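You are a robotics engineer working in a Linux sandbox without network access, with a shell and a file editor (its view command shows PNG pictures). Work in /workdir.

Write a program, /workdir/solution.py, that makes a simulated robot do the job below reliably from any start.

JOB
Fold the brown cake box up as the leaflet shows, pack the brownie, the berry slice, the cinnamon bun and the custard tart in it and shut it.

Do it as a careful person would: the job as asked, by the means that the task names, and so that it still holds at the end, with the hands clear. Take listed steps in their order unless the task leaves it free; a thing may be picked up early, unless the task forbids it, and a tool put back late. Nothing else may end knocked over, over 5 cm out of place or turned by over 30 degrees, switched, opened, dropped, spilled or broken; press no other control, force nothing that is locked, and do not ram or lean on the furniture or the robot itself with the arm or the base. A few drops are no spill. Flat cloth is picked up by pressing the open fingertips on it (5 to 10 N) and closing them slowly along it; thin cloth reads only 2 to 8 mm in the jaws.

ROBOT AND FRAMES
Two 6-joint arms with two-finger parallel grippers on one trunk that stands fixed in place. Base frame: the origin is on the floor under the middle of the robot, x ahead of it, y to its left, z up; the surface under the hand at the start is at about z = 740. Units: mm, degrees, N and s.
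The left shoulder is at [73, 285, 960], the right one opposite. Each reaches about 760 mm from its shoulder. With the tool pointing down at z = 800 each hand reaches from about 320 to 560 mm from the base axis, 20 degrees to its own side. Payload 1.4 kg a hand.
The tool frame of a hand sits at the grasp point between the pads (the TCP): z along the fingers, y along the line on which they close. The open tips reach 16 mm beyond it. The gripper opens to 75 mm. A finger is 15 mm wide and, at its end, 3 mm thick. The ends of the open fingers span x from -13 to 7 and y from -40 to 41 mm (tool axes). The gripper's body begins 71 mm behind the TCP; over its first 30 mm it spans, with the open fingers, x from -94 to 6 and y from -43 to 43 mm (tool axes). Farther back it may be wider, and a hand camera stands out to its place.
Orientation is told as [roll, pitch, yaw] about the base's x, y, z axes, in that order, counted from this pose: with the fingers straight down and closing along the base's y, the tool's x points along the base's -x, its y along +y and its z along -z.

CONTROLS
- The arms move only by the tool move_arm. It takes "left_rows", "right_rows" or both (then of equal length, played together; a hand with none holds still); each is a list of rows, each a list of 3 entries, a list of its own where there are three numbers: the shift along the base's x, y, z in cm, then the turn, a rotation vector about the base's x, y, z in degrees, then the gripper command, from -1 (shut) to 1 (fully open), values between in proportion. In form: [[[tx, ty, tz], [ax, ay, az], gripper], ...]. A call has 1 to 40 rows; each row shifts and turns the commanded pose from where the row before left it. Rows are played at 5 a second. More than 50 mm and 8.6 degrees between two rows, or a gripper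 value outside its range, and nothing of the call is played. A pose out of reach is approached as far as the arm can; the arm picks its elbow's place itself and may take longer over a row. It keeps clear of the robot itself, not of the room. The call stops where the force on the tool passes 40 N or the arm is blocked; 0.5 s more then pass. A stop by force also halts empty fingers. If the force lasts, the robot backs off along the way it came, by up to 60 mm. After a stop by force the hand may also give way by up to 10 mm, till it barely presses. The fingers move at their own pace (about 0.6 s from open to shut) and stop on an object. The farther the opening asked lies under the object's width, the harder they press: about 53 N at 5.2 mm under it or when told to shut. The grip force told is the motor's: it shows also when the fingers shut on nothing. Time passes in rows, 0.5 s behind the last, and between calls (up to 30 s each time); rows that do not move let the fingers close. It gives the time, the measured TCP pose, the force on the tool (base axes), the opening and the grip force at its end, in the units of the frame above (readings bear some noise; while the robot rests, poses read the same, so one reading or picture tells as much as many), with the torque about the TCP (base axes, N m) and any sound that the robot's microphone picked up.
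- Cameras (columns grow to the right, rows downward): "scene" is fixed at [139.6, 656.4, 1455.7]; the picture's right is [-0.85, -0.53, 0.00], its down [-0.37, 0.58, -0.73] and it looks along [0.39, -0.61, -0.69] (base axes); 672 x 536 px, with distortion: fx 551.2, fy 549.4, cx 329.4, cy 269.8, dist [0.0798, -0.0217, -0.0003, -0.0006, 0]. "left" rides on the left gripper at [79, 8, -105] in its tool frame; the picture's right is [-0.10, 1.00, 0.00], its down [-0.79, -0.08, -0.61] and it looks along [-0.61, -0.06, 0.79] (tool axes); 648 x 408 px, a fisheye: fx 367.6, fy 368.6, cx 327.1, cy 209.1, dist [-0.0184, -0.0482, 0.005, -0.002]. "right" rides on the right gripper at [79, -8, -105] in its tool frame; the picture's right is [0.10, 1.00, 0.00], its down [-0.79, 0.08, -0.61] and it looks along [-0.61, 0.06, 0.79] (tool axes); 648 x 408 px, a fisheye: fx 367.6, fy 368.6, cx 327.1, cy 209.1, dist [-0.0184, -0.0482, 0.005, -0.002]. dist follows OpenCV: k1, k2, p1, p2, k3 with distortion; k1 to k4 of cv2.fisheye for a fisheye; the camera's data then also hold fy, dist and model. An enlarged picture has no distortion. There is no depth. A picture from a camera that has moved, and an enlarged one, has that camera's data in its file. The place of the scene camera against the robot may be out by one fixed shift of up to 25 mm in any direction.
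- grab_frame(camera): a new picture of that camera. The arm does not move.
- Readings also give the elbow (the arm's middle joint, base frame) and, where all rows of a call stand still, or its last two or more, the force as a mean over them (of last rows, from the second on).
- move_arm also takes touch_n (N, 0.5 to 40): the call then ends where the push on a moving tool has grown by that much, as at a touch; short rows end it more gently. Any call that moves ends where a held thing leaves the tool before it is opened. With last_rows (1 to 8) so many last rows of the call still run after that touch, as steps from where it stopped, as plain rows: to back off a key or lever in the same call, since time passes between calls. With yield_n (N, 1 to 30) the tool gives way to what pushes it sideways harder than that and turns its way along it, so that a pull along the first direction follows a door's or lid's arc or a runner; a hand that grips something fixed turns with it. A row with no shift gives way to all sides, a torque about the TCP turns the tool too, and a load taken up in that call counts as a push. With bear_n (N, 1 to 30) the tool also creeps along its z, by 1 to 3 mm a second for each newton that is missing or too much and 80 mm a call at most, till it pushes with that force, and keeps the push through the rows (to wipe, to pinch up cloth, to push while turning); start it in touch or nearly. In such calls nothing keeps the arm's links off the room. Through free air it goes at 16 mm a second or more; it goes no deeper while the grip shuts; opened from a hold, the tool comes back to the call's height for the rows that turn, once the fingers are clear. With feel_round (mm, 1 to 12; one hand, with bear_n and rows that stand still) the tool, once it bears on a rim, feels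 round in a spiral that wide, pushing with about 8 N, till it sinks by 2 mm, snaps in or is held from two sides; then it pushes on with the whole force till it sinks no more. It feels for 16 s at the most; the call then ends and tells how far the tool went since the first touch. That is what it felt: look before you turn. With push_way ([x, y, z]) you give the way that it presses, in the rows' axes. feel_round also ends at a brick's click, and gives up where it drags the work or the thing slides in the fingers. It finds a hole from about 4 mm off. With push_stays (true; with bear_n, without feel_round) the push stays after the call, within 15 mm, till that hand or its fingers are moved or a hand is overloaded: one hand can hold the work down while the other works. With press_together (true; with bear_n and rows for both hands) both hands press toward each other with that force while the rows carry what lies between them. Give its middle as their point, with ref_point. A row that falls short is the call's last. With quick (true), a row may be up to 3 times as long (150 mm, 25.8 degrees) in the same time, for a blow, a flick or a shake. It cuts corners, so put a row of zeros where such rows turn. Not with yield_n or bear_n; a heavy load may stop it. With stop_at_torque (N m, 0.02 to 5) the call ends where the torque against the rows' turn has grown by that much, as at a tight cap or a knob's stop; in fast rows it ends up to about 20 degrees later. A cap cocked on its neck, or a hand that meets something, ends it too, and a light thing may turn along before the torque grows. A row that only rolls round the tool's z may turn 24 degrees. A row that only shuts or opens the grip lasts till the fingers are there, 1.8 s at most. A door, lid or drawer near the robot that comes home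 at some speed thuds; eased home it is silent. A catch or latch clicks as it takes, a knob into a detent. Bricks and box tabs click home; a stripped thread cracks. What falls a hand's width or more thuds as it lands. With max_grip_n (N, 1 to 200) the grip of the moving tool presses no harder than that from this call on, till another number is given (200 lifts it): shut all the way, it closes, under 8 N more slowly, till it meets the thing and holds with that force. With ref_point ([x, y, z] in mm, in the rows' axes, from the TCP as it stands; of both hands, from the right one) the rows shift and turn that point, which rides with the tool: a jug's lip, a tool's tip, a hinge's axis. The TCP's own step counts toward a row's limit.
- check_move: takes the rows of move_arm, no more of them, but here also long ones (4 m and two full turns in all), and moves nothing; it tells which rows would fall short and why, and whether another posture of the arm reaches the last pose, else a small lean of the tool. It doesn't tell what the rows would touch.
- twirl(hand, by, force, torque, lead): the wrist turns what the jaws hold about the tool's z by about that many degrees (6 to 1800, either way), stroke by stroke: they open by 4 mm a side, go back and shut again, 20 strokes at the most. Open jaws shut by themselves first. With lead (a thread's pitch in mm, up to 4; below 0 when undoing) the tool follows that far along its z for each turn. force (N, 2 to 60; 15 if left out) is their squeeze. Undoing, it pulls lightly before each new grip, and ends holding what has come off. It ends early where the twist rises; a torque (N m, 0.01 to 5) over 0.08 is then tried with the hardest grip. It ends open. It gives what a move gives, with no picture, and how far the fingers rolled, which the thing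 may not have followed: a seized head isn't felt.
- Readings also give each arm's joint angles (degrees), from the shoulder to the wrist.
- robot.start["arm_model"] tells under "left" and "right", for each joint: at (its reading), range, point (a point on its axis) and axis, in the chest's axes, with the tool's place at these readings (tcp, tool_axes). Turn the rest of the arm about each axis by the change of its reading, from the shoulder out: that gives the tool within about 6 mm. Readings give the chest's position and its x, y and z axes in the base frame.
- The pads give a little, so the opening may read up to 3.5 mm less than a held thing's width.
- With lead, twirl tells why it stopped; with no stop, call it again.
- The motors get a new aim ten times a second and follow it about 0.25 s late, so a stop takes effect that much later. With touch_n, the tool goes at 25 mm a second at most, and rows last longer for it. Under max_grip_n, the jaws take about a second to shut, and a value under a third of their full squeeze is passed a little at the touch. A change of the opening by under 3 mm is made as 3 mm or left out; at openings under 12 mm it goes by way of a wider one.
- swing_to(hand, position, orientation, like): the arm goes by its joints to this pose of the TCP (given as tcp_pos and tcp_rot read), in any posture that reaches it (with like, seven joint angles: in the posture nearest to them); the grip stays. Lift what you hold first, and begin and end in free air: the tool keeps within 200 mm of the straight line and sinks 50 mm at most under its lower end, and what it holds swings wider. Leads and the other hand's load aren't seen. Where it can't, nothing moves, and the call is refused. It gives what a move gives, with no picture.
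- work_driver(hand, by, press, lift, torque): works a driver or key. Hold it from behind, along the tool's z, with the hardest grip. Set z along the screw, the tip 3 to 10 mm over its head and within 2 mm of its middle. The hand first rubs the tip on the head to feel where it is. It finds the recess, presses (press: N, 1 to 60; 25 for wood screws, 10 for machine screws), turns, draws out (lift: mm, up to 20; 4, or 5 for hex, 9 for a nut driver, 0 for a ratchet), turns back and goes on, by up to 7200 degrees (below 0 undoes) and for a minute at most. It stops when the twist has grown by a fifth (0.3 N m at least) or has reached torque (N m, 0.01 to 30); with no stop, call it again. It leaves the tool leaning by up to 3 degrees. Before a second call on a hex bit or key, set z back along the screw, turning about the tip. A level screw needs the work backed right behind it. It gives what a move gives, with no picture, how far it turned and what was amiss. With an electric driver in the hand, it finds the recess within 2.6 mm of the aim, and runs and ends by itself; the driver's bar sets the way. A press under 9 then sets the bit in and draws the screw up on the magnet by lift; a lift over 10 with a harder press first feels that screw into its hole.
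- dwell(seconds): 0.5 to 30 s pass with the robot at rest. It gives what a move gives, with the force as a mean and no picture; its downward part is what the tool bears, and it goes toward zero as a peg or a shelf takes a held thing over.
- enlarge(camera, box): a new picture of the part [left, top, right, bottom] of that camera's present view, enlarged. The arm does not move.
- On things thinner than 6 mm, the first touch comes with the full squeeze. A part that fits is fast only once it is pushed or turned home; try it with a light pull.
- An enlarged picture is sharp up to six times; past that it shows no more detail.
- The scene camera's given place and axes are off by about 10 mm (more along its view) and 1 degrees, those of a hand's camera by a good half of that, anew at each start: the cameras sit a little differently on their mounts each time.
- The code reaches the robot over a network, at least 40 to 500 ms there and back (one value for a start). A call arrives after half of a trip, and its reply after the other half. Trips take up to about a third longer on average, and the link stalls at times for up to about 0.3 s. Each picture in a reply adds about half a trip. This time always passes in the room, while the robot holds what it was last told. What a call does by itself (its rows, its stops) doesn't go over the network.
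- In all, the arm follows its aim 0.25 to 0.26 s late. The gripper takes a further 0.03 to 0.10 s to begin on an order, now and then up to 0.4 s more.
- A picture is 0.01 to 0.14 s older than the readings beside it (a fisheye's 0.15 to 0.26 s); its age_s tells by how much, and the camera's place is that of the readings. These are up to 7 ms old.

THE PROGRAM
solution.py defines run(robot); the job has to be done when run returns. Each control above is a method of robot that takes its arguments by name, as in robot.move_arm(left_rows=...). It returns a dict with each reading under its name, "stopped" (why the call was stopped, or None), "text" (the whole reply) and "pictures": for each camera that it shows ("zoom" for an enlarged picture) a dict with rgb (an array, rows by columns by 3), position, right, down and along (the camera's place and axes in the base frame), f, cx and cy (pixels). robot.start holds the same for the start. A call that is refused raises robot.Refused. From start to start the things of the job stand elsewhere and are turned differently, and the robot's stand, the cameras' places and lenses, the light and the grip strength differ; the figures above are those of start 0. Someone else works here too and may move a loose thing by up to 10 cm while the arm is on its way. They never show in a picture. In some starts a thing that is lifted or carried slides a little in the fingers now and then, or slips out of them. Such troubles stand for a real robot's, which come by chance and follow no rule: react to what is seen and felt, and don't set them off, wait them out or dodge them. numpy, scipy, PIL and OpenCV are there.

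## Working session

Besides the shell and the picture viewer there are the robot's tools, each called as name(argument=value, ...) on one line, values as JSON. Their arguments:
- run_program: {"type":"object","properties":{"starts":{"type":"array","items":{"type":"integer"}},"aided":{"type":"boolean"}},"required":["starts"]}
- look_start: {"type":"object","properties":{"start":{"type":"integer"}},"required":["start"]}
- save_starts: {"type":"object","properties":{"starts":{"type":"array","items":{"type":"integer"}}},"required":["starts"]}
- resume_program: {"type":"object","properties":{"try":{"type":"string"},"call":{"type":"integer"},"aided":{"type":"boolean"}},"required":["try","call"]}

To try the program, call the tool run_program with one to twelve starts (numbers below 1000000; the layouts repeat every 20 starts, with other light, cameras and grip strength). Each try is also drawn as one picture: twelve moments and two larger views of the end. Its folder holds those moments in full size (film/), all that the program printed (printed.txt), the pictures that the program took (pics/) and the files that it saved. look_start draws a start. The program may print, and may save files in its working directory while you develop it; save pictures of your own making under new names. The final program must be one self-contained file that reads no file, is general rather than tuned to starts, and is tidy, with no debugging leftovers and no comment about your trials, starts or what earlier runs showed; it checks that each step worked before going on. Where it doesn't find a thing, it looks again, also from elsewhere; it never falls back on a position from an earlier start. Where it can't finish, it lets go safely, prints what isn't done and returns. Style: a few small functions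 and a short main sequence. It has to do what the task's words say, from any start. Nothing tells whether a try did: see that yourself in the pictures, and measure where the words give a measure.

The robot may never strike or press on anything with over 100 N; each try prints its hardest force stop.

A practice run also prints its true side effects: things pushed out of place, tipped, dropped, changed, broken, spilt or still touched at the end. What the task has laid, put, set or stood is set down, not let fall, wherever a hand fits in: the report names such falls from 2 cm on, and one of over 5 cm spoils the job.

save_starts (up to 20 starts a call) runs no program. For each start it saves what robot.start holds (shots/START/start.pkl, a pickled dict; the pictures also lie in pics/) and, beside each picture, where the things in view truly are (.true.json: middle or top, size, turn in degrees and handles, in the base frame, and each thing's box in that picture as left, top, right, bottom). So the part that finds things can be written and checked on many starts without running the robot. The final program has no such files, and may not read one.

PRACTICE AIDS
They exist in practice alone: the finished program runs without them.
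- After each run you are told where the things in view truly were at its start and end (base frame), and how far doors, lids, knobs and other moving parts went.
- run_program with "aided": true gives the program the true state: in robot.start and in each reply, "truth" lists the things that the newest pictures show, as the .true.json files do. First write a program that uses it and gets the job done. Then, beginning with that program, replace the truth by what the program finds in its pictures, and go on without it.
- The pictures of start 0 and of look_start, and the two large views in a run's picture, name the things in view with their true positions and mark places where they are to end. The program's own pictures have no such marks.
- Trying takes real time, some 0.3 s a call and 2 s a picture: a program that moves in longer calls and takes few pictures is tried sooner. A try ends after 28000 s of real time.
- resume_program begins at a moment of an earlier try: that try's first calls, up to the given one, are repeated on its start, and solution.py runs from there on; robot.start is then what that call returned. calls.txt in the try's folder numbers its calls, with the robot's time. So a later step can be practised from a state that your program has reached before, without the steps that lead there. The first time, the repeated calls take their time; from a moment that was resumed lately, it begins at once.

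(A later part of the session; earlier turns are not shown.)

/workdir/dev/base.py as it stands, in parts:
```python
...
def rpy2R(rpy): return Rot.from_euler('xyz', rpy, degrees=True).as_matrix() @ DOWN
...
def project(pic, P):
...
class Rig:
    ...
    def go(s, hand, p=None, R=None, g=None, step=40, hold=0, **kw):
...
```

View /workdir/tmp/a.png

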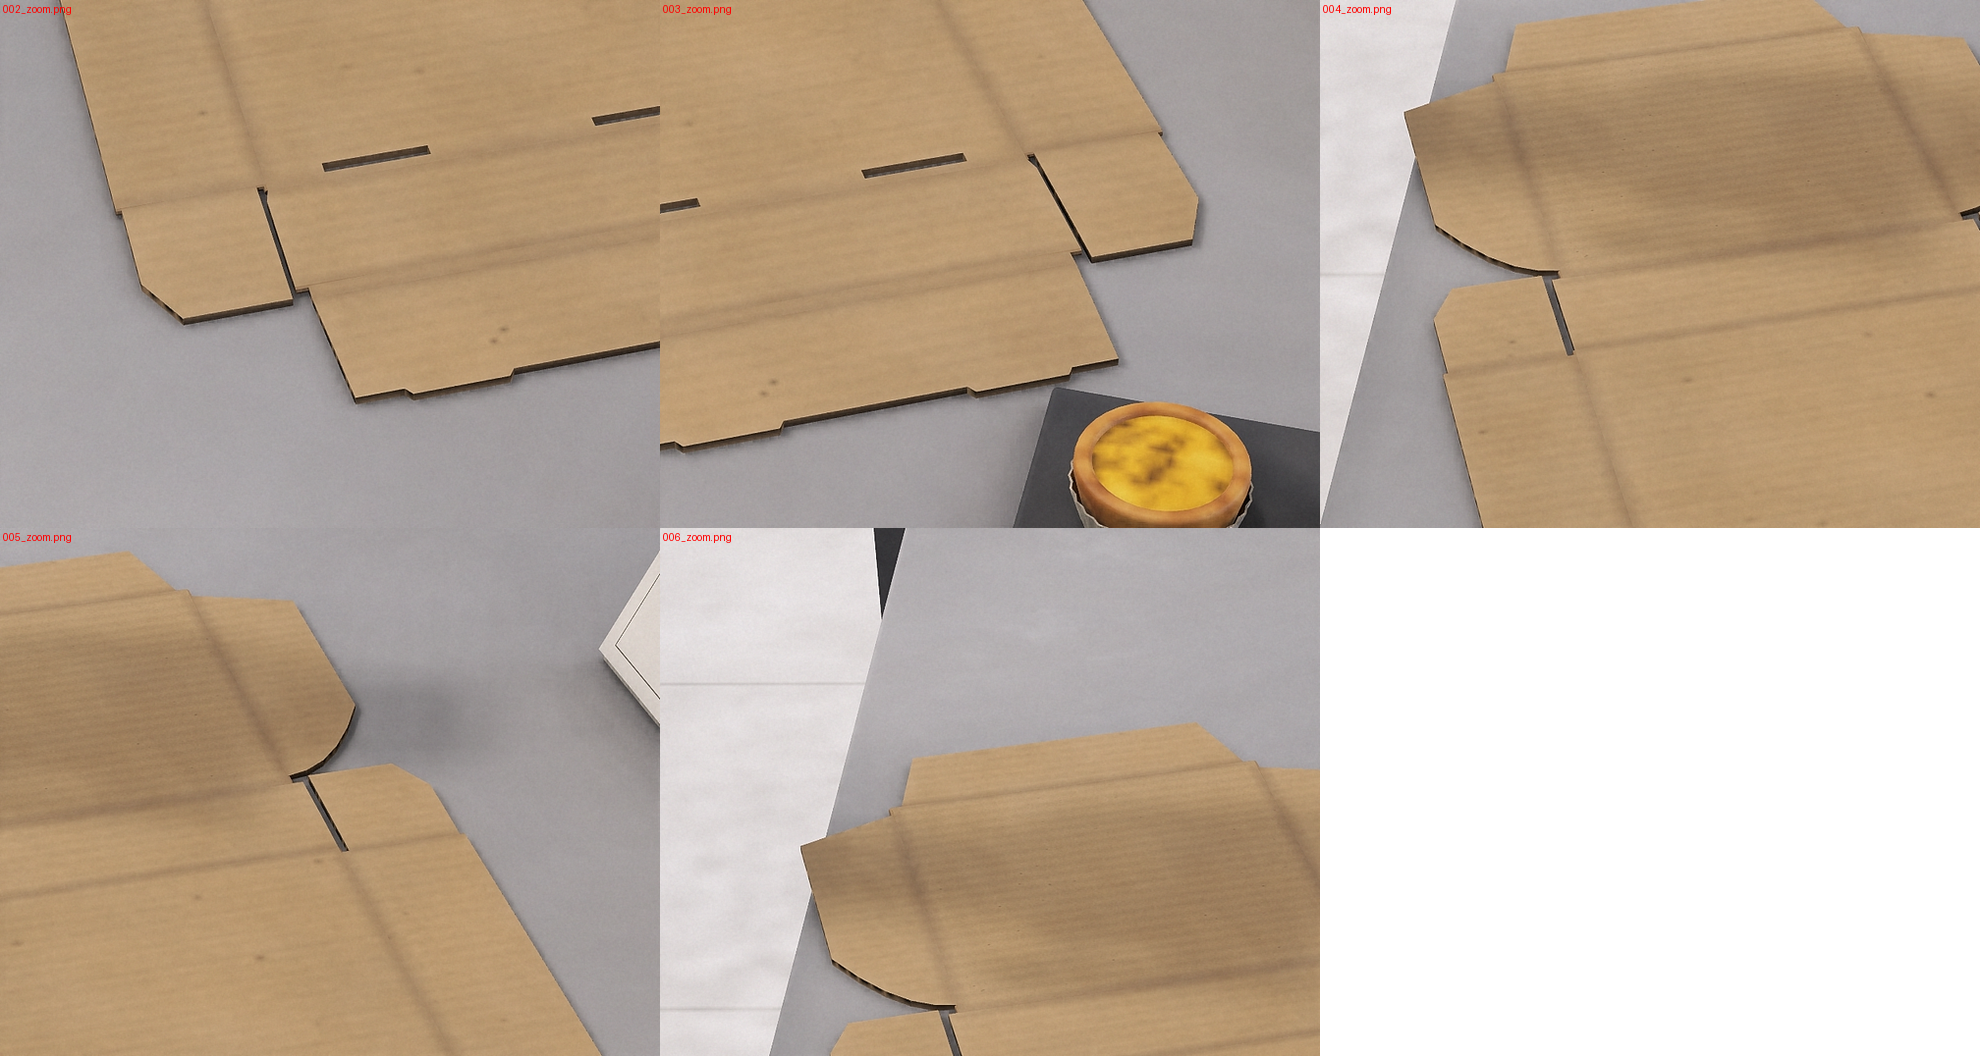

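View /workdir/tmp/b.png

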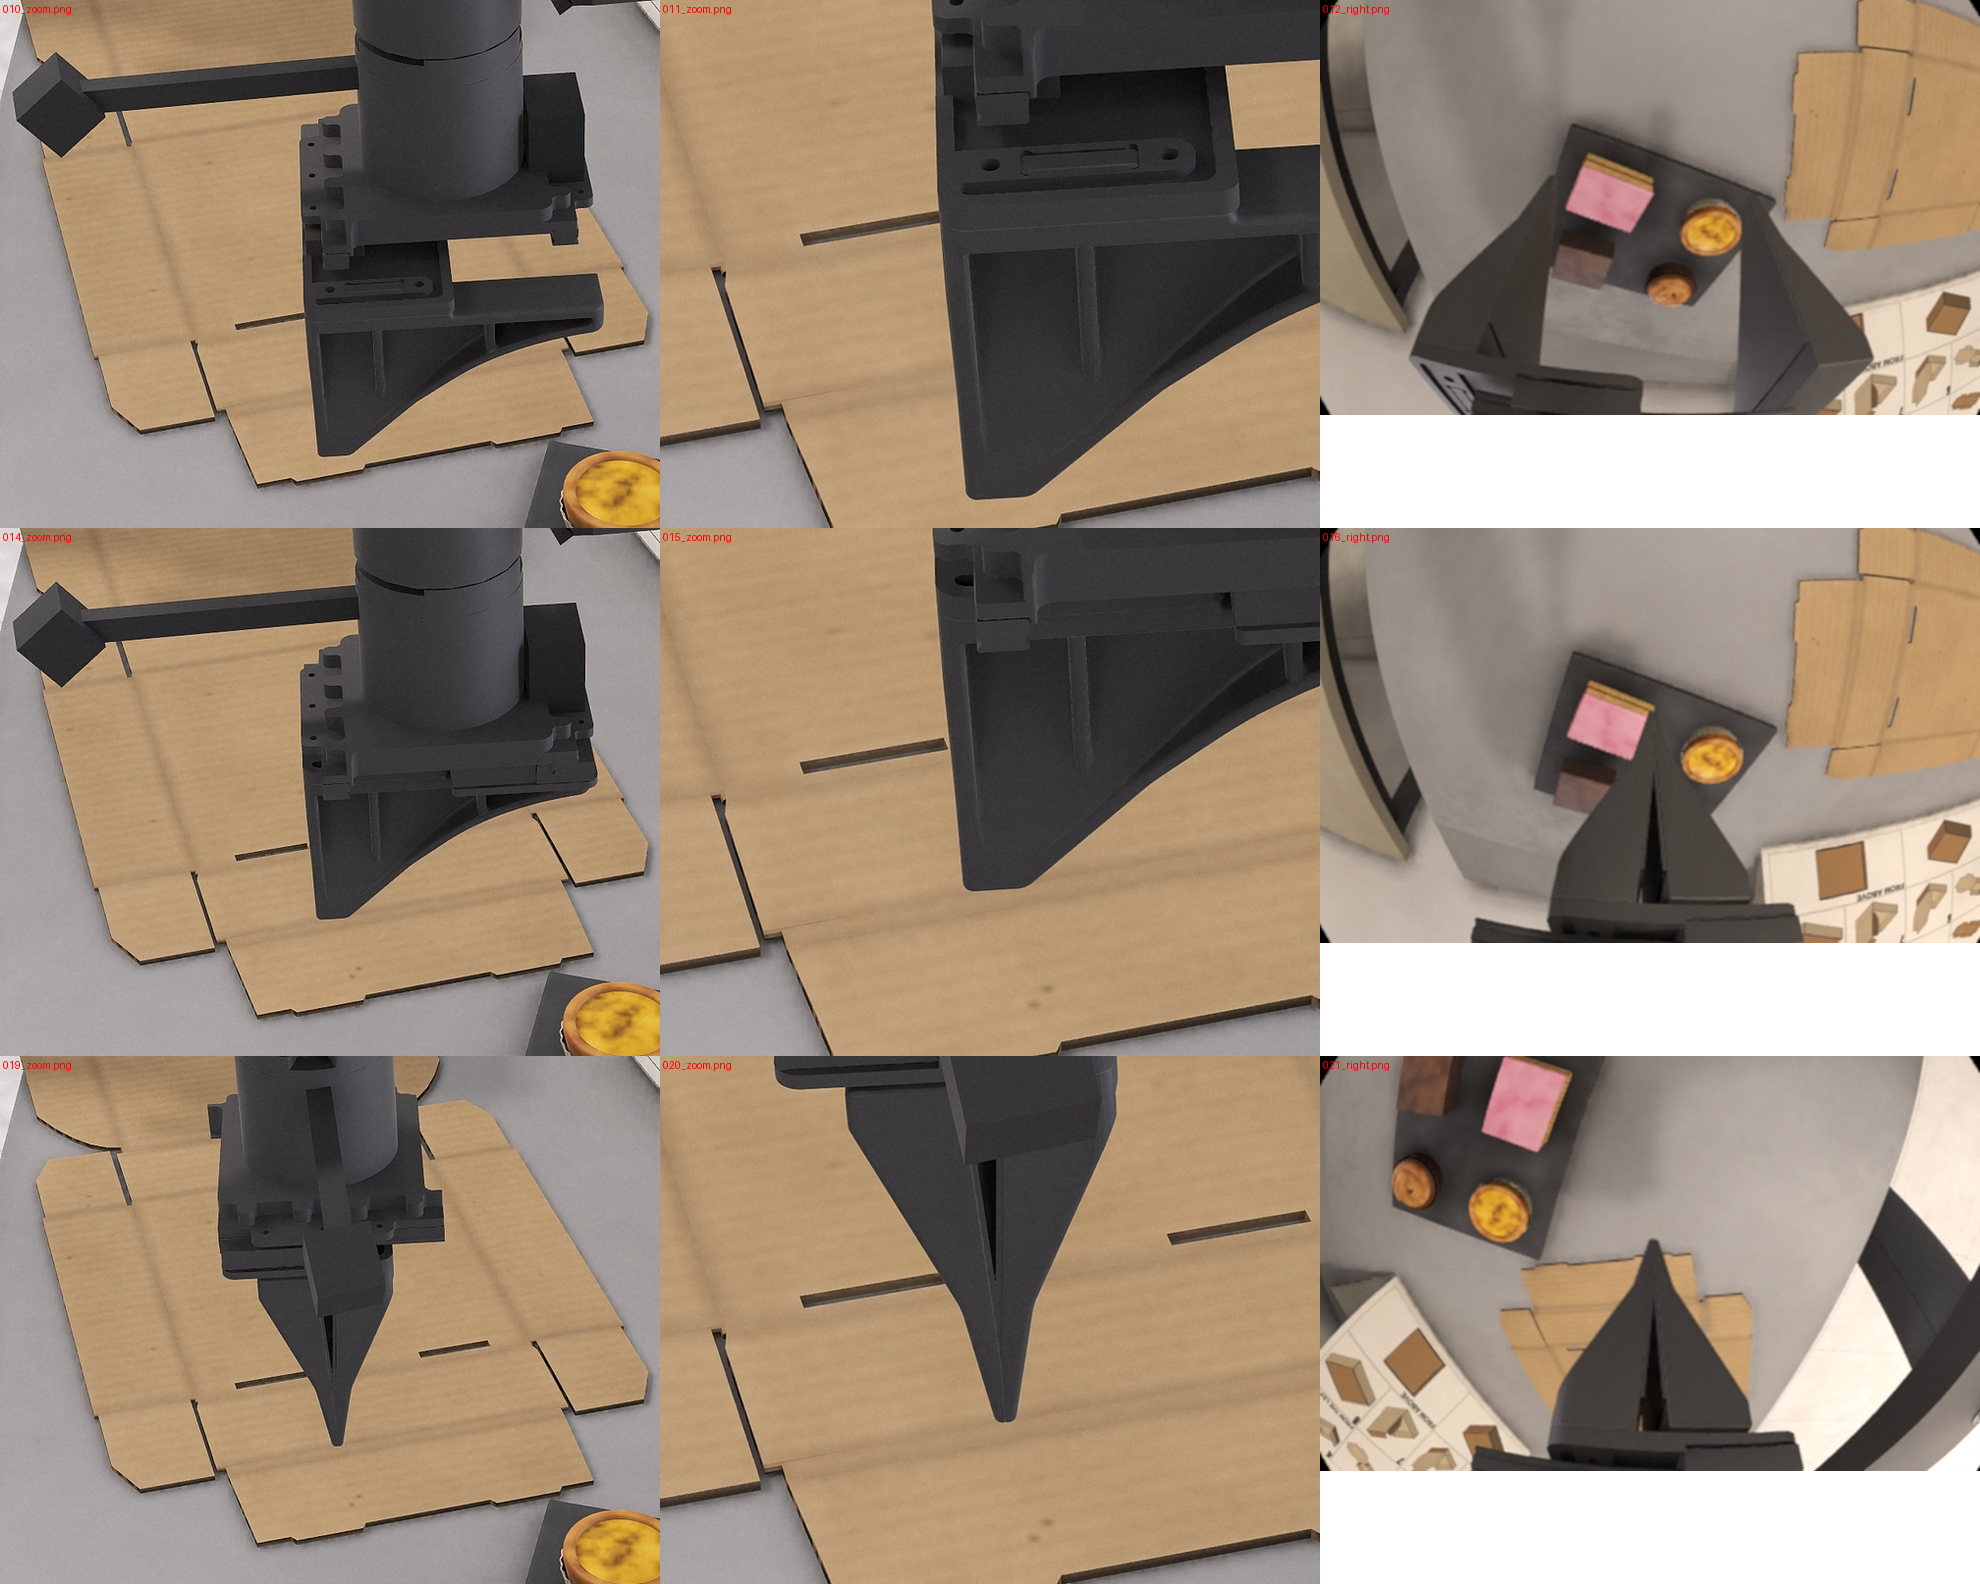

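```bash
cd /workdir; cat > dev/util.py <<'E'
import json,numpy as np,cv2,pickle
from base import *
def load(f):
    p=json.load(open(f.replace('.png','.json')))
    p={k:(np.array(v,float) if isinstance(v,list) else v) for k,v in p.items()}
    p['rgb']=cv2.imread(f)[:,:,::-1].copy(); return p
def save(f,rgb): cv2.imwrite(f,np.ascontiguousarray(rgb[:,:,::-1]))
E
cat > tmp/ortho.py <<'E'
import sys; sys.path.insert(0,'dev')
from util import *
c=np.array([469,113,743.]);a=np.radians(15.3)
R=np.array([[np.cos(a),-np.sin(a),0],[np.sin(a),np.cos(a),0],[0,0,1]])
S=3
u,v=np.meshgrid(np.arange(-170,170,1/S),np.arange(390,-230,-1/S))
P=np.c_[u.ravel(),v.ravel(),0*u.ravel()]@R.T+c
out=np.zeros(u.shape+(3,),np.uint8)
for i in (7,6,5,4,3,2):
    p=load(f'runs/003_start2/pics/00{i}_zoom.png'); 
    q=project(p,P).reshape(u.shape+(2,)).astype(np.float32)
    im=cv2.remap(p['rgb'],q[...,0],q[...,1],cv2.INTER_CUBIC)
    m=(q[...,0]>2)&(q[...,0]<669)&(q[...,1]>2)&(q[...,1]<535); out[m]=im[m]
print({k:v for k,v in p.items() if k!='rgb'})
save('tmp/ortho.png',out)
E
python3 tmp/ortho.py
```

```text
{'position': array([ 500., -822., 1420.]), 'right': array([0.9998, 0.0189, 0.    ]), 'down': array([ 0.0108, -0.5686, -0.8225]), 'along': array([-0.0156,  0.8224, -0.5687]), 'f': 3215.6, 'cx': 507.3, 'cy': -59.1, 'age_s': 0.052}
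```

View /workdir/tmp/ortho.png

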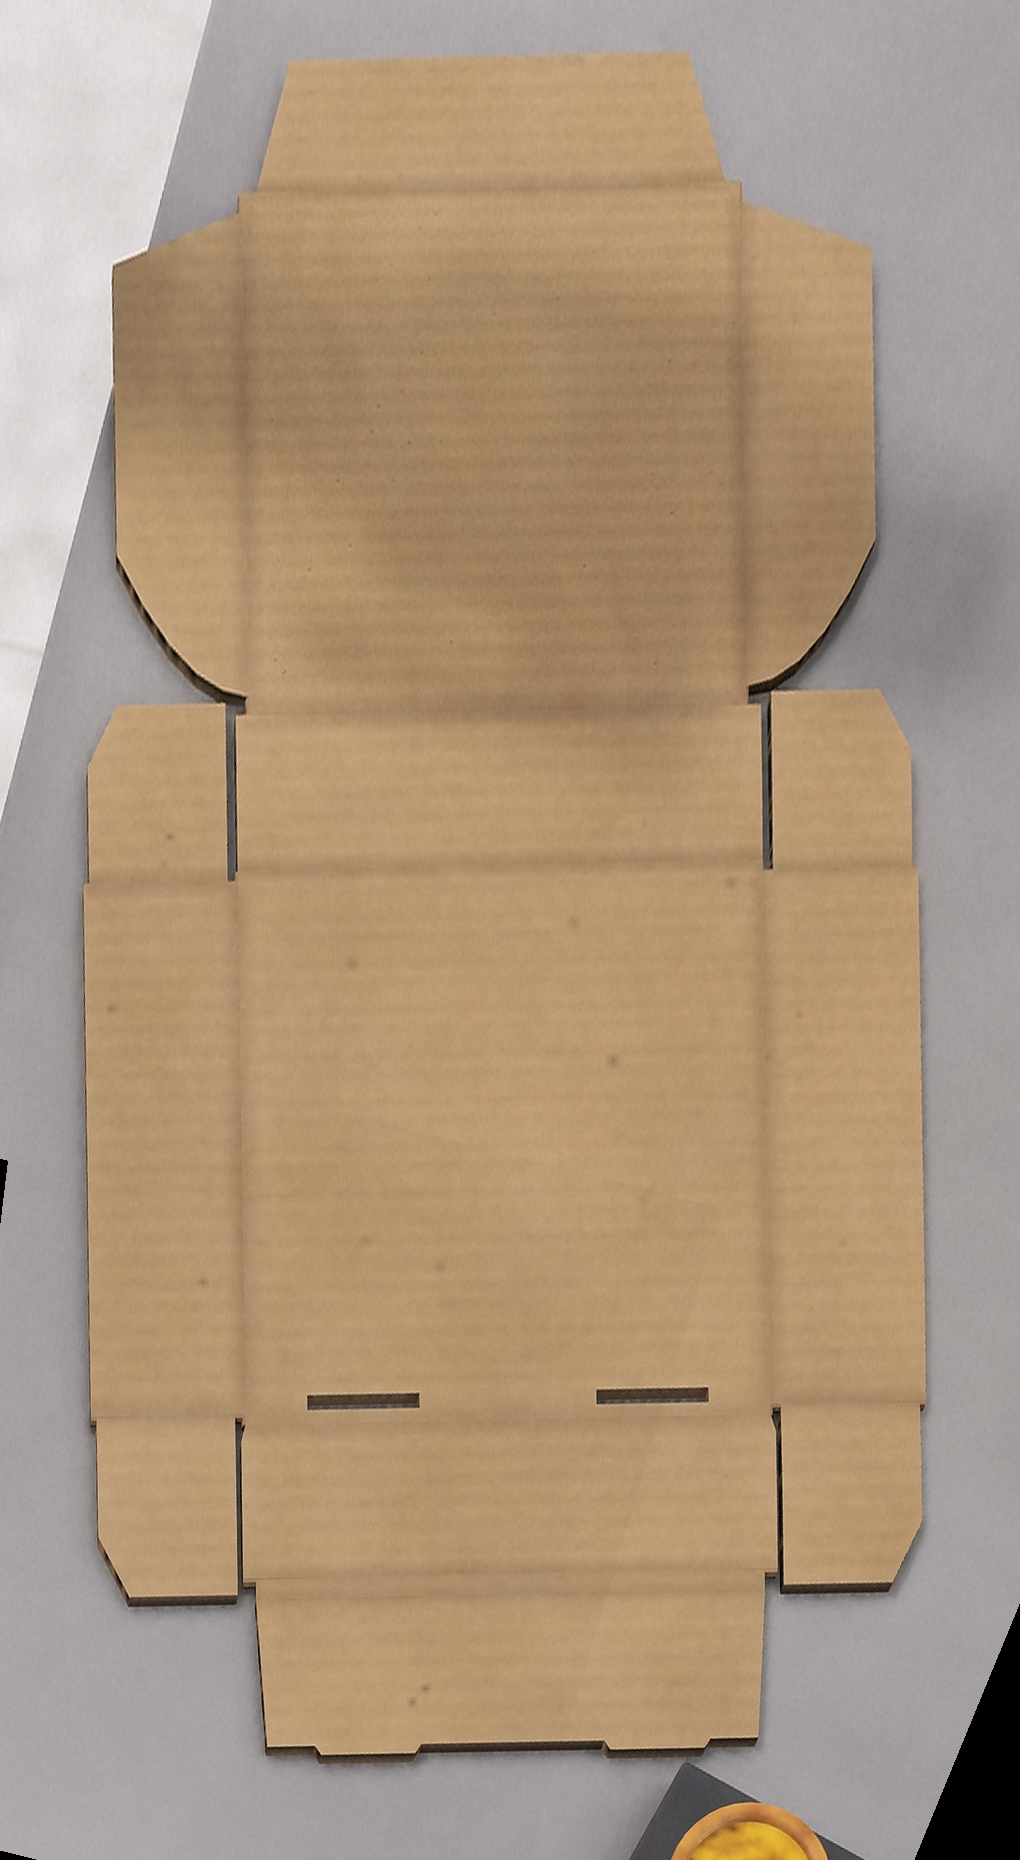

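```bash
cd /workdir; cat > tmp/fitout.py <<'E'
import numpy as np,cv2
from scipy.optimize import least_squares
im=cv2.imread('tmp/ortho.png')
P={'tab_o':((319,1755),(703,1749)),'tab_i':((414,1754),(609,1750)),'iw_end':((267,1748),(758,1739)),'tabroot_o':((315,1747),(708,1740)),'tabroot_i':((420,1745),(603,1742)),
'iw_top':((257,1584),(765,1577)),'fw':((243,1581),(776,1572)),'fe_i':((236,1596),(781,1584)),'fe_o':((129,1598),(889,1583)),'fe_c':((99,1541),(922,1520)),'fe_r':((97,1421),(920,1406)),
'sf':((92,1420),(925,1404)),'sb':((84,884),(918,868)),'be_c':((88,764),(911,749)),'be_o':((119,705),(879,689)),'be_i':((226,703),(772,691)),'bw':((236,714),(760,704)),
'w0':((246,697),(749,686)),'w1':((220,690),(775,680)),'w2':((193,674),(802,662)),'w3':((168,644),(825,631)),'w4':((117,554),(875,540)),'w5':((113,265),(872,249)),'w6':((238,212),(742,201)),'lid':((240,194),(741,181)),'t0':((257,190),(724,181)),'t1':((290,62),(688,53)),
's0':((308,1396),(708,1388)),'s1':((419,1407),(597,1402))}
L=np.array([v[0] for v in P.values()],float);R=np.array([v[1] for v in P.values()],float);N=list(P)
def H(x,p):
    q=(p-[504,1140])/[3,-3]; w=1+q@x[6:8]*1e-4
    return (q@(np.eye(2)+x[:4].reshape(2,2))+x[4:6])/w[:,None]
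def res(x):
    l,r=H(x,L),H(x,R); i=N.index
    return np.r_[l[:,0]+r[:,0],l[:,1]-r[:,1],3*np.array([r[i('sf'),0]-137.8,r[i('sb'),0]-137.8,r[i('sf'),1]+r[i('sb'),1],r[i('fw'),1]+142.5,r[i('bw'),1]-142.6,r[i('lid'),1]-316,r[i('fe_o'),1]+r[i('be_o'),1]])]
s=least_squares(res,np.zeros(8));print(np.round(s.fun,1))
l,r=H(s.x,L),H(s.x,R)
for n,a,b in zip(N,l,r): print(n,np.round((b+a*[-1,1])/2,1))
E
python3 tmp/fitout.py
```

```text
[-0.7 -0.4  0.3 -0.3 -0.3  0.8 -0.2 -1.  -0.7  0.8  0.5  0.5  0.3  0.4
  0.6  0.7 -0.  -0.2 -0.2 -0.  -0.4 -0.   0.3 -0.8 -0.3 -0.3 -0.1  0.5
  0.4  0.4 -0.1  0.   0.1  0.1  0.8  0.3 -0.6 -0.3 -1.8  0.2 -0.   0.2
  0.5 -0.2 -0.3  0.2 -0.3  0.4  0.1  0.1  0.5  0.  -0.1 -0.8  0.3 -0.2
 -0.1 -0.5 -0.5  0.4 -1.2 -0.   1.2 -0.6  1. ]
tab_o [  63.3 -199.9]
tab_i [  32.1 -199.9]
iw_end [  80.9 -197.1]
tabroot_o [  64.8 -197.1]
tabroot_i [  30.2 -197.1]
iw_top [  83.7 -143.7]
fw [  87.9 -142.4]
fe_i [  89.8 -146.8]
fe_o [ 125.3 -146.9]
fe_c [ 135.7 -127.3]
fe_r [135.7 -88.8]
sf [137.4 -88.3]
sb [137.8  88. ]
be_c [136.  127.4]
be_o [125.6 147. ]
be_i [ 90.3 147. ]
bw [ 86.6 143.1]
w0 [ 83.2 148.9]
w1 [ 91.7 151. ]
w2 [100.7 156.6]
w3 [108.6 166.7]
w4 [125.4 196.6]
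w5 [125.6 292.4]
w6 [ 83.4 309.1]
lid [ 83.  315.4]
t0 [ 77.3 316.1]
t1 [ 65.9 358.5]
s0 [ 66.  -81.8]
s1 [ 29.4 -85.9]
```

```bash
cd /workdir; cat > dev/e2.py <<'E'
def truth(robot,cam='scene',r=None):
    r=r or robot.grab_frame(camera=cam)
    T={t['name'].replace('brown cake box','').strip():t for t in r.get('truth',[])}
    print('   T',round(r.get('clock',0),1),T.get('',{}).get('centre'),T.get('',{}).get('yaw'),T.get('',{}).get('tilt'),{k:t['now'] for k,t in T.items() if abs(t.get('now',0))>0.5})
    return T
def say(r,h): print(h,r['clock'],np.round(r[h+'_tcp_pos'],1),np.round(r[h+'_tcp_rot'],1),'F',r[h+'_ft_force'],'w',r[h+'_width'],r['stopped'],[l for l in r['text'].split('\n') if not l.startswith(('left_','right_','chest','clock')) and 'joints allow' not in l])
def sync(rig,h):
    rig.cmd[h][0]=np.array(rig.last[h+'_tcp_pos'],float)
def run(robot):
    t0=time.time()
    rig=Rig(robot)
    T=truth(robot,r=robot.start)
    c=np.array(T['']['centre']);a=T['']['yaw'];c[2]=740
    Rb=Rot.from_euler('z',a,degrees=True).as_matrix()
    B=lambda u,v,z:c+Rb@[u,v,z]
    say(rig.go('left',B(-20,70,80),rpy2R([0,0,a-90+45]),-1),'left')
    print('truth in move reply:', 'truth' in rig.last and len(rig.last['truth']))
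    say(rig.go('left',B(-20,70,35)),'left')
    r=robot.move_arm(left_rows=[[[0,0,0],[0,0,0],-1]]*8,bear_n=10,push_stays=True); say(r,'left')
    say(rig.go('right',B(120,-30,120),rpy2R([0,0,a+90]),1),'right')
    say(rig.go('right',B(120,-30,60)),'right')
    truth(robot,'right')
    say(rig.go('right',B(160,-30,40),g=-1),'right')
    say(rig.go('right',B(160,-30,0),touch_n=4,step=3),'right'); sync(rig,'right')
    truth(robot,'right')
    z=rig.cmd['right'][0][2]-740
    for u,dz in ((145,0),(138,0),(133,0),(130,3),(128,8),(126,14),(122,22),(115,30),(105,35),(95,35),(85,35),(95,35),(120,35)):
        say(rig.go('right',B(u,-30,z+dz),step=4),'right')
        truth(robot,'right')
    print(time.time()-t0)
E
cat dev/base.py dev/e2.py > solution.py
```

```text
(no output)
```

run_program(starts=[1], aided=true)

```text
start 1: the program ran to its end; ended at 31 s after 35 calls; force stops 0; side effects: cake box is still touched; picture: runs/004_start1/film.png
truly, at the start (base frame, mm): brown cake box middle [342.0, 42.0, 741.0], turned 4.0 degrees; brownie middle [450.0, -200.0, 759.0], turned 31.0 degrees; brown cake box inside top [342.0, 44.0, 743.0], turned 4.0 degrees; berry slice middle [529.0, -158.0, 759.0], turned 25.0 degrees; cinnamon bun middle [495.0, -283.0, 761.0], turned 48.0 degrees; custard tart middle [572.0, -240.0, 759.0], turned 28.0 degrees; brown cake box back wall middle [334.0, 159.0, 741.0], turned to -0.0 degrees (shut 90.0, open 0.0); brown cake box left side middle [230.0, 34.0, 741.0], turned to -0.0 degrees (shut 90.0, open 0.0); brown cake box left back ear middle [222.0, 151.0, 741.0], turned to 0.0 degrees (shut 90.0, open 0.0); brown cake box right side middle [454.0, 50.0, 741.0], turned to 0.0 degrees (shut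 90.0, open 0.0); brown cake box right back ear middle [445.0, 167.0, 741.0], turned to 0.0 degrees (shut 90.0, open 0.0); brown cake box front wall middle [351.0, -75.0, 741.0], turned to -0.0 degrees (shut 90.0, open 0.0); brown cake box lid middle [326.0, 271.0, 741.0], turned to 0.0 degrees (shut 90.0, open 0.0); brown cake box left front ear middle [239.0, -83.0, 741.0], turned to -0.0 degrees (shut 90.0, open 0.0); brown cake box wall top middle [353.0, -104.0, 741.0], turned to -0.0 degrees (shut 90.0, open 0.0); brown cake box right front ear middle [463.0, -67.0, 741.0], turned to -0.0 degrees (shut 90.0, open 0.0)
truly, at the end (base frame, mm): brown cake box middle [342.0, 43.0, 741.0], turned 4.0 degrees; brownie middle [450.0, -200.0, 759.0], turned 31.0 degrees; brown cake box inside top [342.0, 44.0, 743.0], turned 4.0 degrees; berry slice middle [529.0, -158.0, 759.0], turned 25.0 degrees; cinnamon bun middle [495.0, -283.0, 761.0], turned 48.0 degrees; custard tart middle [572.0, -240.0, 759.0], turned 28.0 degrees; brown cake box back wall middle [333.0, 159.0, 741.0], turned to 0.0 degrees (shut 90.0, open 0.0); brown cake box left back ear middle [222.0, 151.0, 742.0], turned to 0.0 degrees (shut 90.0, open 0.0); brown cake box left side middle [230.0, 34.0, 742.0], turned to 0.0 degrees (shut 90.0, open 0.0); brown cake box right back ear middle [445.0, 167.0, 742.0], turned to 0.0 degrees (shut 90.0, open 0.0); brown cake box right side middle [454.0, 51.0, 742.0], turned to 0.0 degrees (shut 90.0, open 0.0); brown cake box lid middle [325.0, 271.0, 742.0], turned to -0.0 degrees (shut 90.0, open 0.0); brown cake box left lid wing middle [223.0, 267.0, 742.0], turned to -0.0 degrees (shut 90.0, open 0.0); brown cake box right front ear middle [462.0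, -66.0, 742.0], turned to -0.0 degrees (shut 90.0, open 0.0); brown cake box front wall middle [351.0, -74.0, 742.0], turned to -0.0 degrees (shut 90.0, open 0.0); brown cake box right lid wing middle [427.0, 282.0, 742.0], turned to -0.0 degrees (shut 90.0, open 0.0)
truly, parts that move: brown cake box back wall turns from 90 (shut) to 0 (open) degrees: -0 at the start, -0 to -0 on the way, 0 at the end; brown cake box left side turns from 90 (shut) to 0 (open) degrees: -0 at the start, -0 to -0 on the way, 0 at the end; brown cake box left back ear turns from 90 (shut) to 0 (open) degrees: 0 at the start, 0 to 0 on the way, 0 at the end; brown cake box right side turns from 90 (shut) to 0 (open) degrees: 0 at the start, 0 to 0 on the way, 0 at the end; brown cake box right back ear turns from 90 (shut) to 0 (open) degrees: 0 at the start, 0 to 0 on the way, 0 at the end; brown cake box front wall turns from 90 (shut) to 0 (open) degrees: -0 at the start, -0 to -0 on the way, -0 at the end; brown cake box lid turns from 90 (shut) to 0 (open) degrees: 0 at the start, 0 to 0 on the way, -0 at the end; brown cake box left front ear turns from 90 (shut) to 0 (open) degrees: -0 at the start, -0 to -0 on the way, -0 at the end
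 row 11 (right hand): the force on the tool changed by as much as was asked (hand on the other arm); the commanded pose now lies on the row's line, as far along as the tool got"]
   T 0 [342.0, 42.0, 741.0] 4.0 0 {}
right 16.0 [440.5 -37.7 891.4] [ 0.  -0.3 60.1] F [-1.2, -2.2, -1.4] w 0.0 None ['right hand out of reach, approached as far as the arm can: row 14 (row 14: joint 4 at its end (1 is at the shoulder); short by 5.0 mm and 0.0 degrees)']
   T 0 [342.0, 42.0, 741.0] 4.0 0 {}
right 17.1 [439.9 -38.4 891.2] [-1.  -1.  59.9] F [4.7, 1.3, 3.3] w 0.0 None []
   T 0 [342.0, 42.0, 741.0] 4.0 0 {}
right 18.4 [439.4 -38.9 890.9] [-1.4 -1.  59.9] F [2.4, -3.0, -1.3] w 0.0 None ['the left forearm leant on something, up to 4 N']
   T 0 [342.0, 42.0, 741.0] 4.0 0 {}
right 19.6 [439.7 -39.  891.1] [-1.5 -1.  59.9] F [1.6, -2.5, 0.1] w 0.0 None []
   T 0 [342.0, 42.0, 741.0] 4.0 0 {}
right 20.7 [439.2 -39.7 892.3] [-1.7 -0.9 59.9] F [3.5, -0.6, -2.2] w 0.0 None ['the left forearm leant on something, up to 4 N']
   T 0 [342.0, 42.0, 741.0] 4.0 0 {}
right 21.9 [434.1 -40.2 899.8] [-1.4 -0.6 60.1] F [2.7, 0.4, 0.3] w 0.0 None ['the left forearm leant on something, up to 4 N']
   T 0 [342.0, 42.0, 741.0] 4.0 0 {}
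right 23.2 [427.3 -39.8 908. ] [-0.5 -0.2 60.2] F [2.5, 1.3, 0.0] w 0.0 None []
   T 0 [342.0, 42.0, 741.0] 4.0 0 {}
right 24.6 [418.5 -40.8 916.9] [-0.5 -0.1 60.1] F [3.6, 2.0, 0.9] w 0.0 None []
   T 0 [342.0, 42.0, 741.0] 4.0 0 {}
right 25.9 [412.8 -40.9 922.2] [-1.  -0.5 59.9] F [4.9, 0.5, 1.1] w 0.0 None []
   T 0 [342.0, 42.0, 741.0] 4.0 0 {}
right 27.1 [412.1 -41.  921.8] [-1.3 -0.7 59.8] F [4.9, -0.2, 1.0] w 0.0 None ['right hand out of reach, approached as far as the arm can: row 2 (row 2: the arm would meet the other arm; short by 4.0 mm and 0.0 degrees)']
   T 0 [342.0, 43.0, 741.0] 4.0 0 {}
right 28.3 [412.  -41.  921.8] [-1.3 -0.7 59.8] F [5.0, -0.3, 1.2] w 0.0 None ['right hand out of reach, approached as far as the arm can: row 2 (row 2: the arm would meet the other arm; short by 4.0 mm and 0.0 degrees)']
   T 0 [342.0, 43.0, 741.0] 4.0 0 {}
right 29.6 [415.4 -39.8 923.6] [-0.6 -0.4 59.7] F [-3.1, -1.6, -0.3] w 0.0 None []
   T 0 [342.0, 43.0, 741.0] 4.0 0 {}
right 31.0 [421.5 -38.7 923.4] [-0.6 -0.4 59.7] F [-1.9, -1.2, -0.6] w 0.0 None ['right hand out of reach, approached as far as the arm can: row 3 (row 3: joint 4 at its end (1 is at the shoulder); short by 5.0 mm and 0.0 degrees)']
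   T 0 [342.0, 43.0, 741.0] 4.0 0 {}
59.146857261657715
```

```bash
cd /workdir; cat runs/004*/printed.txt
```

```text
   T 0.0 [342.0, 42.0, 741.0] 4.0 0 {}
left 1.8 [317.2 111.5 820.4] [ -0.1  -0.2 -40.6] F [-0.1, 0.2, 0.4] w 0.0 None []
truth in move reply: 16
left 2.8 [317.7 109.7 775.9] [ -0.1  -0.2 -40.6] F [0.0, 0.5, 0.6] w 0.0 None []
left 5.0 [317.1 110.6 758.1] [ -0.1   0.  -40.5] F [-0.9, 0.3, 12.6] w 0.0 None []
right 7.2 [408.3 -78.7 918.1] [ 0.2 -0.2 59.5] F [-1.8, -1.9, 0.3] w 75.0 None ['right hand out of reach, approached as far as the arm can: row 8 (row 8: the arm would meet the other arm; short by 10.0 mm and 3.0 degrees)']
right 8.0 [408.3 -78.3 918.3] [ 0.2 -0.3 59.5] F [-3.0, -1.9, -1.0] w 75.0 None ['right hand out of reach, approached as far as the arm can: row 1 (row 1: the arm would meet the other arm; short by 27.0 mm and 0.0 degrees)']
   T 0 [342.0, 42.0, 741.0] 4.0 0 {}
right 9.4 [408.3 -78.  916.8] [ 0.2 -0.1 59.7] F [0.9, 0.0, -0.1] w 0.0 None ['right hand out of reach, approached as far as the arm can: row 1 (row 1: the arm would meet the other arm; short by 22.0 mm and 0.0 degrees)']
right 12.2 [408.8 -76.4 893.9] [ 0.2 -0.2 59.8] F [1.2, 2.3, 3.5] w 0.0 stopped in row 11 (right hand): the force on the tool changed by as much as was asked (hand on the other arm); the commanded pose now lies on the row's line, as far along as the tool got ['right hand out of reach, approached as far as the arm can: row 10 (row 10: the arm would meet the other arm; short by 3.0 mm and 0.0 degrees)', "stopped in row 11 (right hand): the force on the tool changed by as much as was asked (hand on the other arm); the commanded pose now lies on the row's line, as far along as the tool got"]
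   T 0 [342.0, 42.0, 741.0] 4.0 0 {}
right 16.0 [440.5 -37.7 891.4] [ 0.  -0.3 60.1] F [-1.2, -2.2, -1.4] w 0.0 None ['right hand out of reach, approached as far as the arm can: row 14 (row 14: joint 4 at its end (1 is at the shoulder); short by 5.0 mm and 0.0 degrees)']
   T 0 [342.0, 42.0, 741.0] 4.0 0 {}
right 17.1 [439.9 -38.4 891.2] [-1.  -1.  59.9] F [4.7, 1.3, 3.3] w 0.0 None []
   T 0 [342.0, 42.0, 741.0] 4.0 0 {}
right 18.4 [439.4 -38.9 890.9] [-1.4 -1.  59.9] F [2.4, -3.0, -1.3] w 0.0 None ['the left forearm leant on something, up to 4 N']
   T 0 [342.0, 42.0, 741.0] 4.0 0 {}
right 19.6 [439.7 -39.  891.1] [-1.5 -1.  59.9] F [1.6, -2.5, 0.1] w 0.0 None []
   T 0 [342.0, 42.0, 741.0] 4.0 0 {}
right 20.7 [439.2 -39.7 892.3] [-1.7 -0.9 59.9] F [3.5, -0.6, -2.2] w 0.0 None ['the left forearm leant on something, up to 4 N']
   T 0 [342.0, 42.0, 741.0] 4.0 0 {}
right 21.9 [434.1 -40.2 899.8] [-1.4 -0.6 60.1] F [2.7, 0.4, 0.3] w 0.0 None ['the left forearm leant on something, up to 4 N']
   T 0 [342.0, 42.0, 741.0] 4.0 0 {}
right 23.2 [427.3 -39.8 908. ] [-0.5 -0.2 60.2] F [2.5, 1.3, 0.0] w 0.0 None []
   T 0 [342.0, 42.0, 741.0] 4.0 0 {}
right 24.6 [418.5 -40.8 916.9] [-0.5 -0.1 60.1] F [3.6, 2.0, 0.9] w 0.0 None []
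   T 0 [342.0, 42.0, 741.0] 4.0 0 {}
right 25.9 [412.8 -40.9 922.2] [-1.  -0.5 59.9] F [4.9, 0.5, 1.1] w 0.0 None []
   T 0 [342.0, 42.0, 741.0] 4.0 0 {}
right 27.1 [412.1 -41.  921.8] [-1.3 -0.7 59.8] F [4.9, -0.2, 1.0] w 0.0 None ['right hand out of reach, approached as far as the arm can: row 2 (row 2: the arm would meet the other arm; short by 4.0 mm and 0.0 degrees)']
   T 0 [342.0, 43.0, 741.0] 4.0 0 {}
right 28.3 [412.  -41.  921.8] [-1.3 -0.7 59.8] F [5.0, -0.3, 1.2] w 0.0 None ['right hand out of reach, approached as far as the arm can: row 2 (row 2: the arm would meet the other arm; short by 4.0 mm and 0.0 degrees)']
   T 0 [342.0, 43.0, 741.0] 4.0 0 {}
right 29.6 [415.4 -39.8 923.6] [-0.6 -0.4 59.7] F [-3.1, -1.6, -0.3] w 0.0 None []
   T 0 [342.0, 43.0, 741.0] 4.0 0 {}
right 31.0 [421.5 -38.7 923.4] [-0.6 -0.4 59.7] F [-1.9, -1.2, -0.6] w 0.0 None ['right hand out of reach, approached as far as the arm can: row 3 (row 3: joint 4 at its end (1 is at the shoulder); short by 5.0 mm and 0.0 degrees)']
   T 0 [342.0, 43.0, 741.0] 4.0 0 {}
59.146857261657715
```

View /workdir/runs/004_start1/film.png

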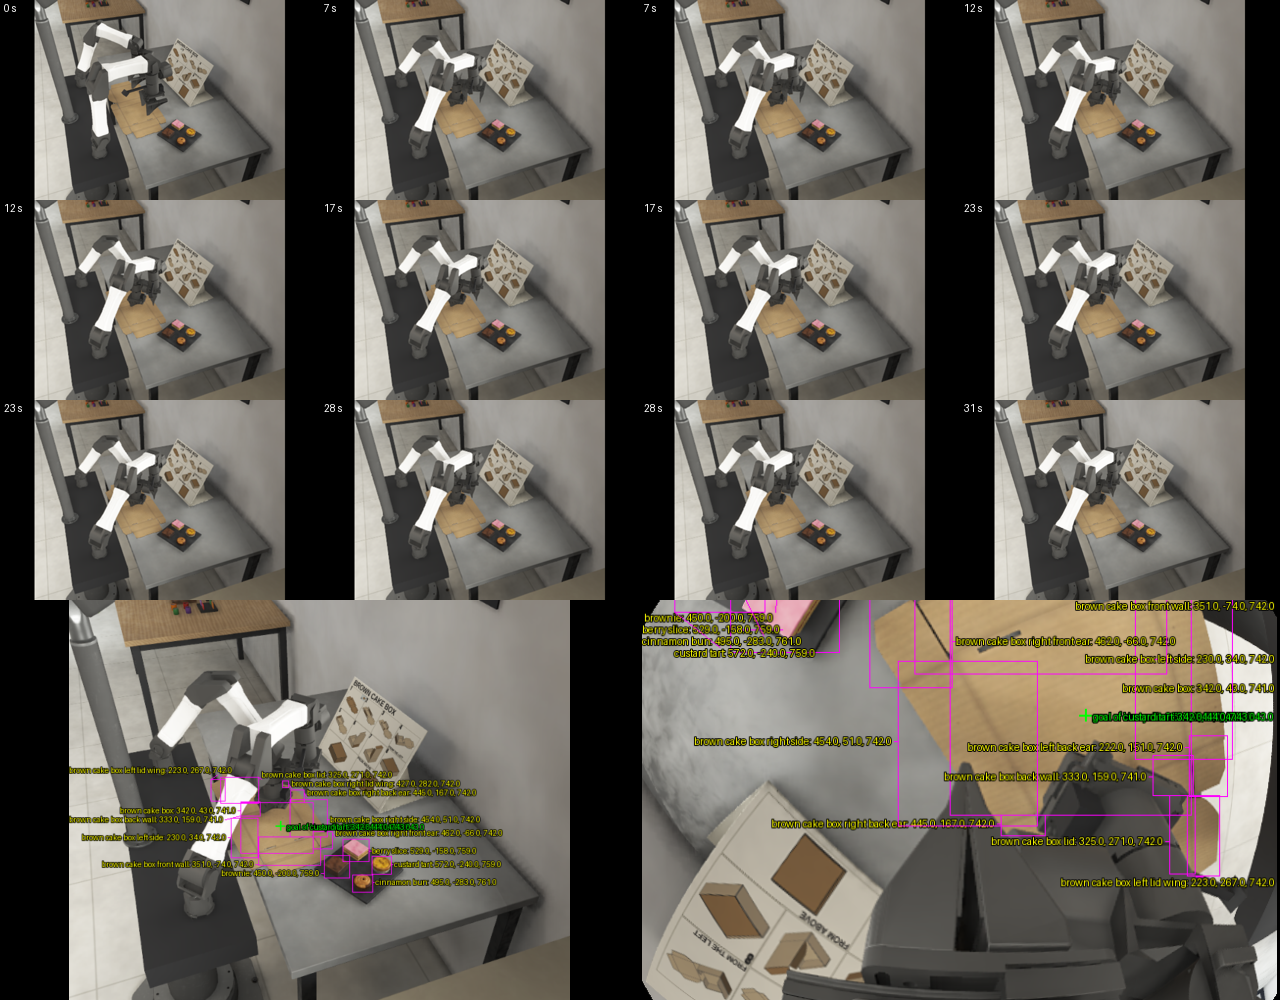

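```bash
cd /workdir; cat > tmp/kin0.py <<'E'
import pickle,numpy as np
from scipy.spatial.transform import Rotation as Rot
np.set_printoptions(precision=2,suppress=True)
for s in (0,5):
  m=pickle.load(open(f'shots/{s}/start.pkl','rb'))['arm_model']
  for h in m:
    a=m[h]; q0=np.array([0,0,0,90,0,90,0.]); R=np.eye(3);t=np.zeros(3)
    print(h)
    for i in range(7):
        ax=np.array(a['axis'][i]);p=np.array(a['point'][i])
        print('  ',i,R@p+t,R@ax)
        Ri=Rot.from_rotvec(ax*np.radians(q0[i]-a['at'][i])).as_matrix()
        t=R@(p-Ri@p)+t;R=R@Ri
    print('  tcp',R@a['tcp']+t,(R@np.array(a['tool_axes']).T).T.ravel())
E
python3 tmp/kin0.py | head -36
```

```text
left
   0 [ 60.  300.  -40.9] [ 0.  0. -1.]
   1 [ 79.99 299.94   0.  ] [-0.  1.  0.]
   2 [ 79.99 299.94   0.  ] [0. 0. 0.]
   3 [ 80.02 299.97 264.03] [-0.  1. -0.]
   4 [324.98 299.99 324.06] [-0.  1. -0.]
   5 [399.   300.08 363.56] [-0. -0.  1.]
   6 [434.28 299.98 324.05] [-1. -0. -0.]
  tcp [565.34 299.96 280.1 ] [ 0.  0. -1. -0.  1.  0.  1.  0.  0.]
right
   0 [  60.  -300.   -40.9] [0. 0. 1.]
   1 [  80.   -299.97    0.  ] [-0.  1.  0.]
   2 [  80.   -299.97    0.  ] [0. 0. 0.]
   3 [  79.96 -300.    263.96] [-0.  1.  0.]
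   4 [ 324.94 -299.92  323.98] [-0.  1.  0.]
   5 [ 398.87 -300.    363.49] [ 0.  0. -1.]
   6 [ 434.24 -299.97  324.01] [1. 0. 0.]
  tcp [ 565.23 -299.95  280.08] [ 0.  0. -1. -0.  1.  0.  1.  0.  0.]
left
   0 [ 60.  300.  -40.9] [ 0.  0. -1.]
   1 [ 79.99 299.95   0.  ] [0. 1. 0.]
   2 [ 79.99 299.95   0.  ] [0. 0. 0.]
   3 [ 80.07 299.96 264.01] [0. 1. 0.]
   4 [325.06 300.02 323.95] [0. 1. 0.]
   5 [399.05 300.   363.39] [ 0. -0.  1.]
   6 [434.36 299.98 323.87] [-1. -0.  0.]
  tcp [565.35 299.98 279.94] [-0.  0. -1. -0.  1.  0.  1.  0. -0.]
right
   0 [  60.  -300.   -40.9] [0. 0. 1.]
   1 [  80.   -299.94   -0.  ] [0. 1. 0.]
   2 [  80.   -299.94    0.  ] [0. 0. 0.]
   3 [  80.04 -299.99  264.05] [ 0.  1. -0.]
   4 [ 324.99 -299.95  324.  ] [0. 1. 0.]
   5 [ 399.   -299.99  363.55] [ 0. -0. -1.]
   6 [ 434.3  -299.98  323.99] [1. 0. 0.]
  tcp [ 565.31 -299.97  280.03] [-0. -0. -1. -0.  1. -0.  1.  0.  0.]
```

```bash
cd /workdir; cat > dev/kin.py <<'E'
SIDE = {'left': 1, 'right': -1}
Q_LO = np.array([-148, -88, 2, -88, 2, -118.0]); Q_HI = np.array([173, 118, 175, 88, 178, 118.0])
def ik(hand, p, R):
    """Joint angles (6) and the points shoulder, elbow, wrist joint, wrist centre; None if out of reach."""
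    s = SIDE[hand]; base = np.array([60.0, 300.0 * s, 960.0])
    W = p + R @ [-44.0, 0, -166.3]
    az = np.arctan2(W[1] - base[1], W[0] - base[0])
    e = np.array([np.cos(az), np.sin(az), 0]); n = np.array([-e[1], e[0], 0]); z = R[:, 2]
    pitch = np.arctan2(-z[2], z @ e); d = np.cos(pitch) * e + [0, 0, -np.sin(pitch)]
    b = np.arcsin(np.clip(z @ n, -1, 1))
    J = W - 74 * d; S = base + 20 * e
    r, h = (J - S) @ e, J[2] - S[2]; L1, L2, D = 264.0, np.hypot(245, 60), np.hypot(r, h)
    if D > L1 + L2 - 1: return None
    a1 = np.arctan2(h, r) + np.arccos((L1**2 + D**2 - L2**2) / (2 * L1 * D))
    E = S + L1 * (np.cos(a1) * e + [0, 0, np.sin(a1)])
    a2 = np.arctan2((J - E)[2], (J - E) @ e) - np.arctan2(60, 245)
    up = np.cross(d, n); y0 = np.cos(b) * n - np.sin(b) * d
    roll = np.arctan2(R[:, 1] @ up, R[:, 1] @ y0)
    q = np.degrees([-s * az, np.pi / 2 - a1, a1 - a2, pitch + a2, np.pi / 2 + s * b, -s * roll])
    q[2] = 180 - q[2]
    return q, np.array([S, E, J, W])
def margin(hand,p,R):
    r=ik(hand,p,R)
    return -99 if r is None else min((r[0]-Q_LO).min(),(Q_HI-r[0]).min())
E
cat > tmp/t.py <<'E'
import sys; sys.path.insert(0,'dev')
exec(open('dev/base.py').read()); exec(open('dev/kin.py').read())
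import pickle
np.set_printoptions(precision=1,suppress=True)
for i in (0,5):
  s=pickle.load(open(f'shots/{i}/start.pkl','rb'))
  for h in SIDE: 
    r=ik(h,np.array(s[h+'_tcp_pos']),rpy2R(s[h+'_tcp_rot'])); print(r[0],s[h+'_joint angles'],r[1][1],s[h+'_elbow'])
print(ik('right',np.array([479.9,-200,900.5]),rpy2R([0,-.1,89.7]))[0],[18.9, 40.8, 0.0, 67.3, 71.9, 89.9, -70.9])
E
python3 tmp/t.py
```

```text
[ 48.9  27.  108.8  82.2  90.3  48.6] [48.9, 27.0, 0.0, 71.3, 82.2, 90.3, 48.6] [ 152.   194.6 1195.2] [152.0, 195.0, 1195.0]
[ 8.   2.5 81.9 79.3 89.8  8.5] [8.0, 2.5, 0.0, 98.1, 79.3, 89.8, 8.4] [  91.4 -295.6 1223.7] [91.0, -295.9, 1224.0]
[18.8 17.5 89.2 71.6 89.6 18.6] [18.8, 17.4, 0.0, 90.9, 71.6, 89.6, 18.6] [ 153.9  268.1 1211.8] [153.9, 268.0, 1211.9]
[-32.5  25.3 100.1  74.5  90.2 -32.3] [-32.5, 25.2, 0.0, 79.9, 74.4, 90.2, -32.3] [ 171.9 -371.3 1198.7] [171.9, -370.9, 1198.9]
[ 18.9  40.8 112.7  71.9  89.9 -70.8] [18.9, 40.8, 0.0, 67.3, 71.9, 89.9, -70.9]
```

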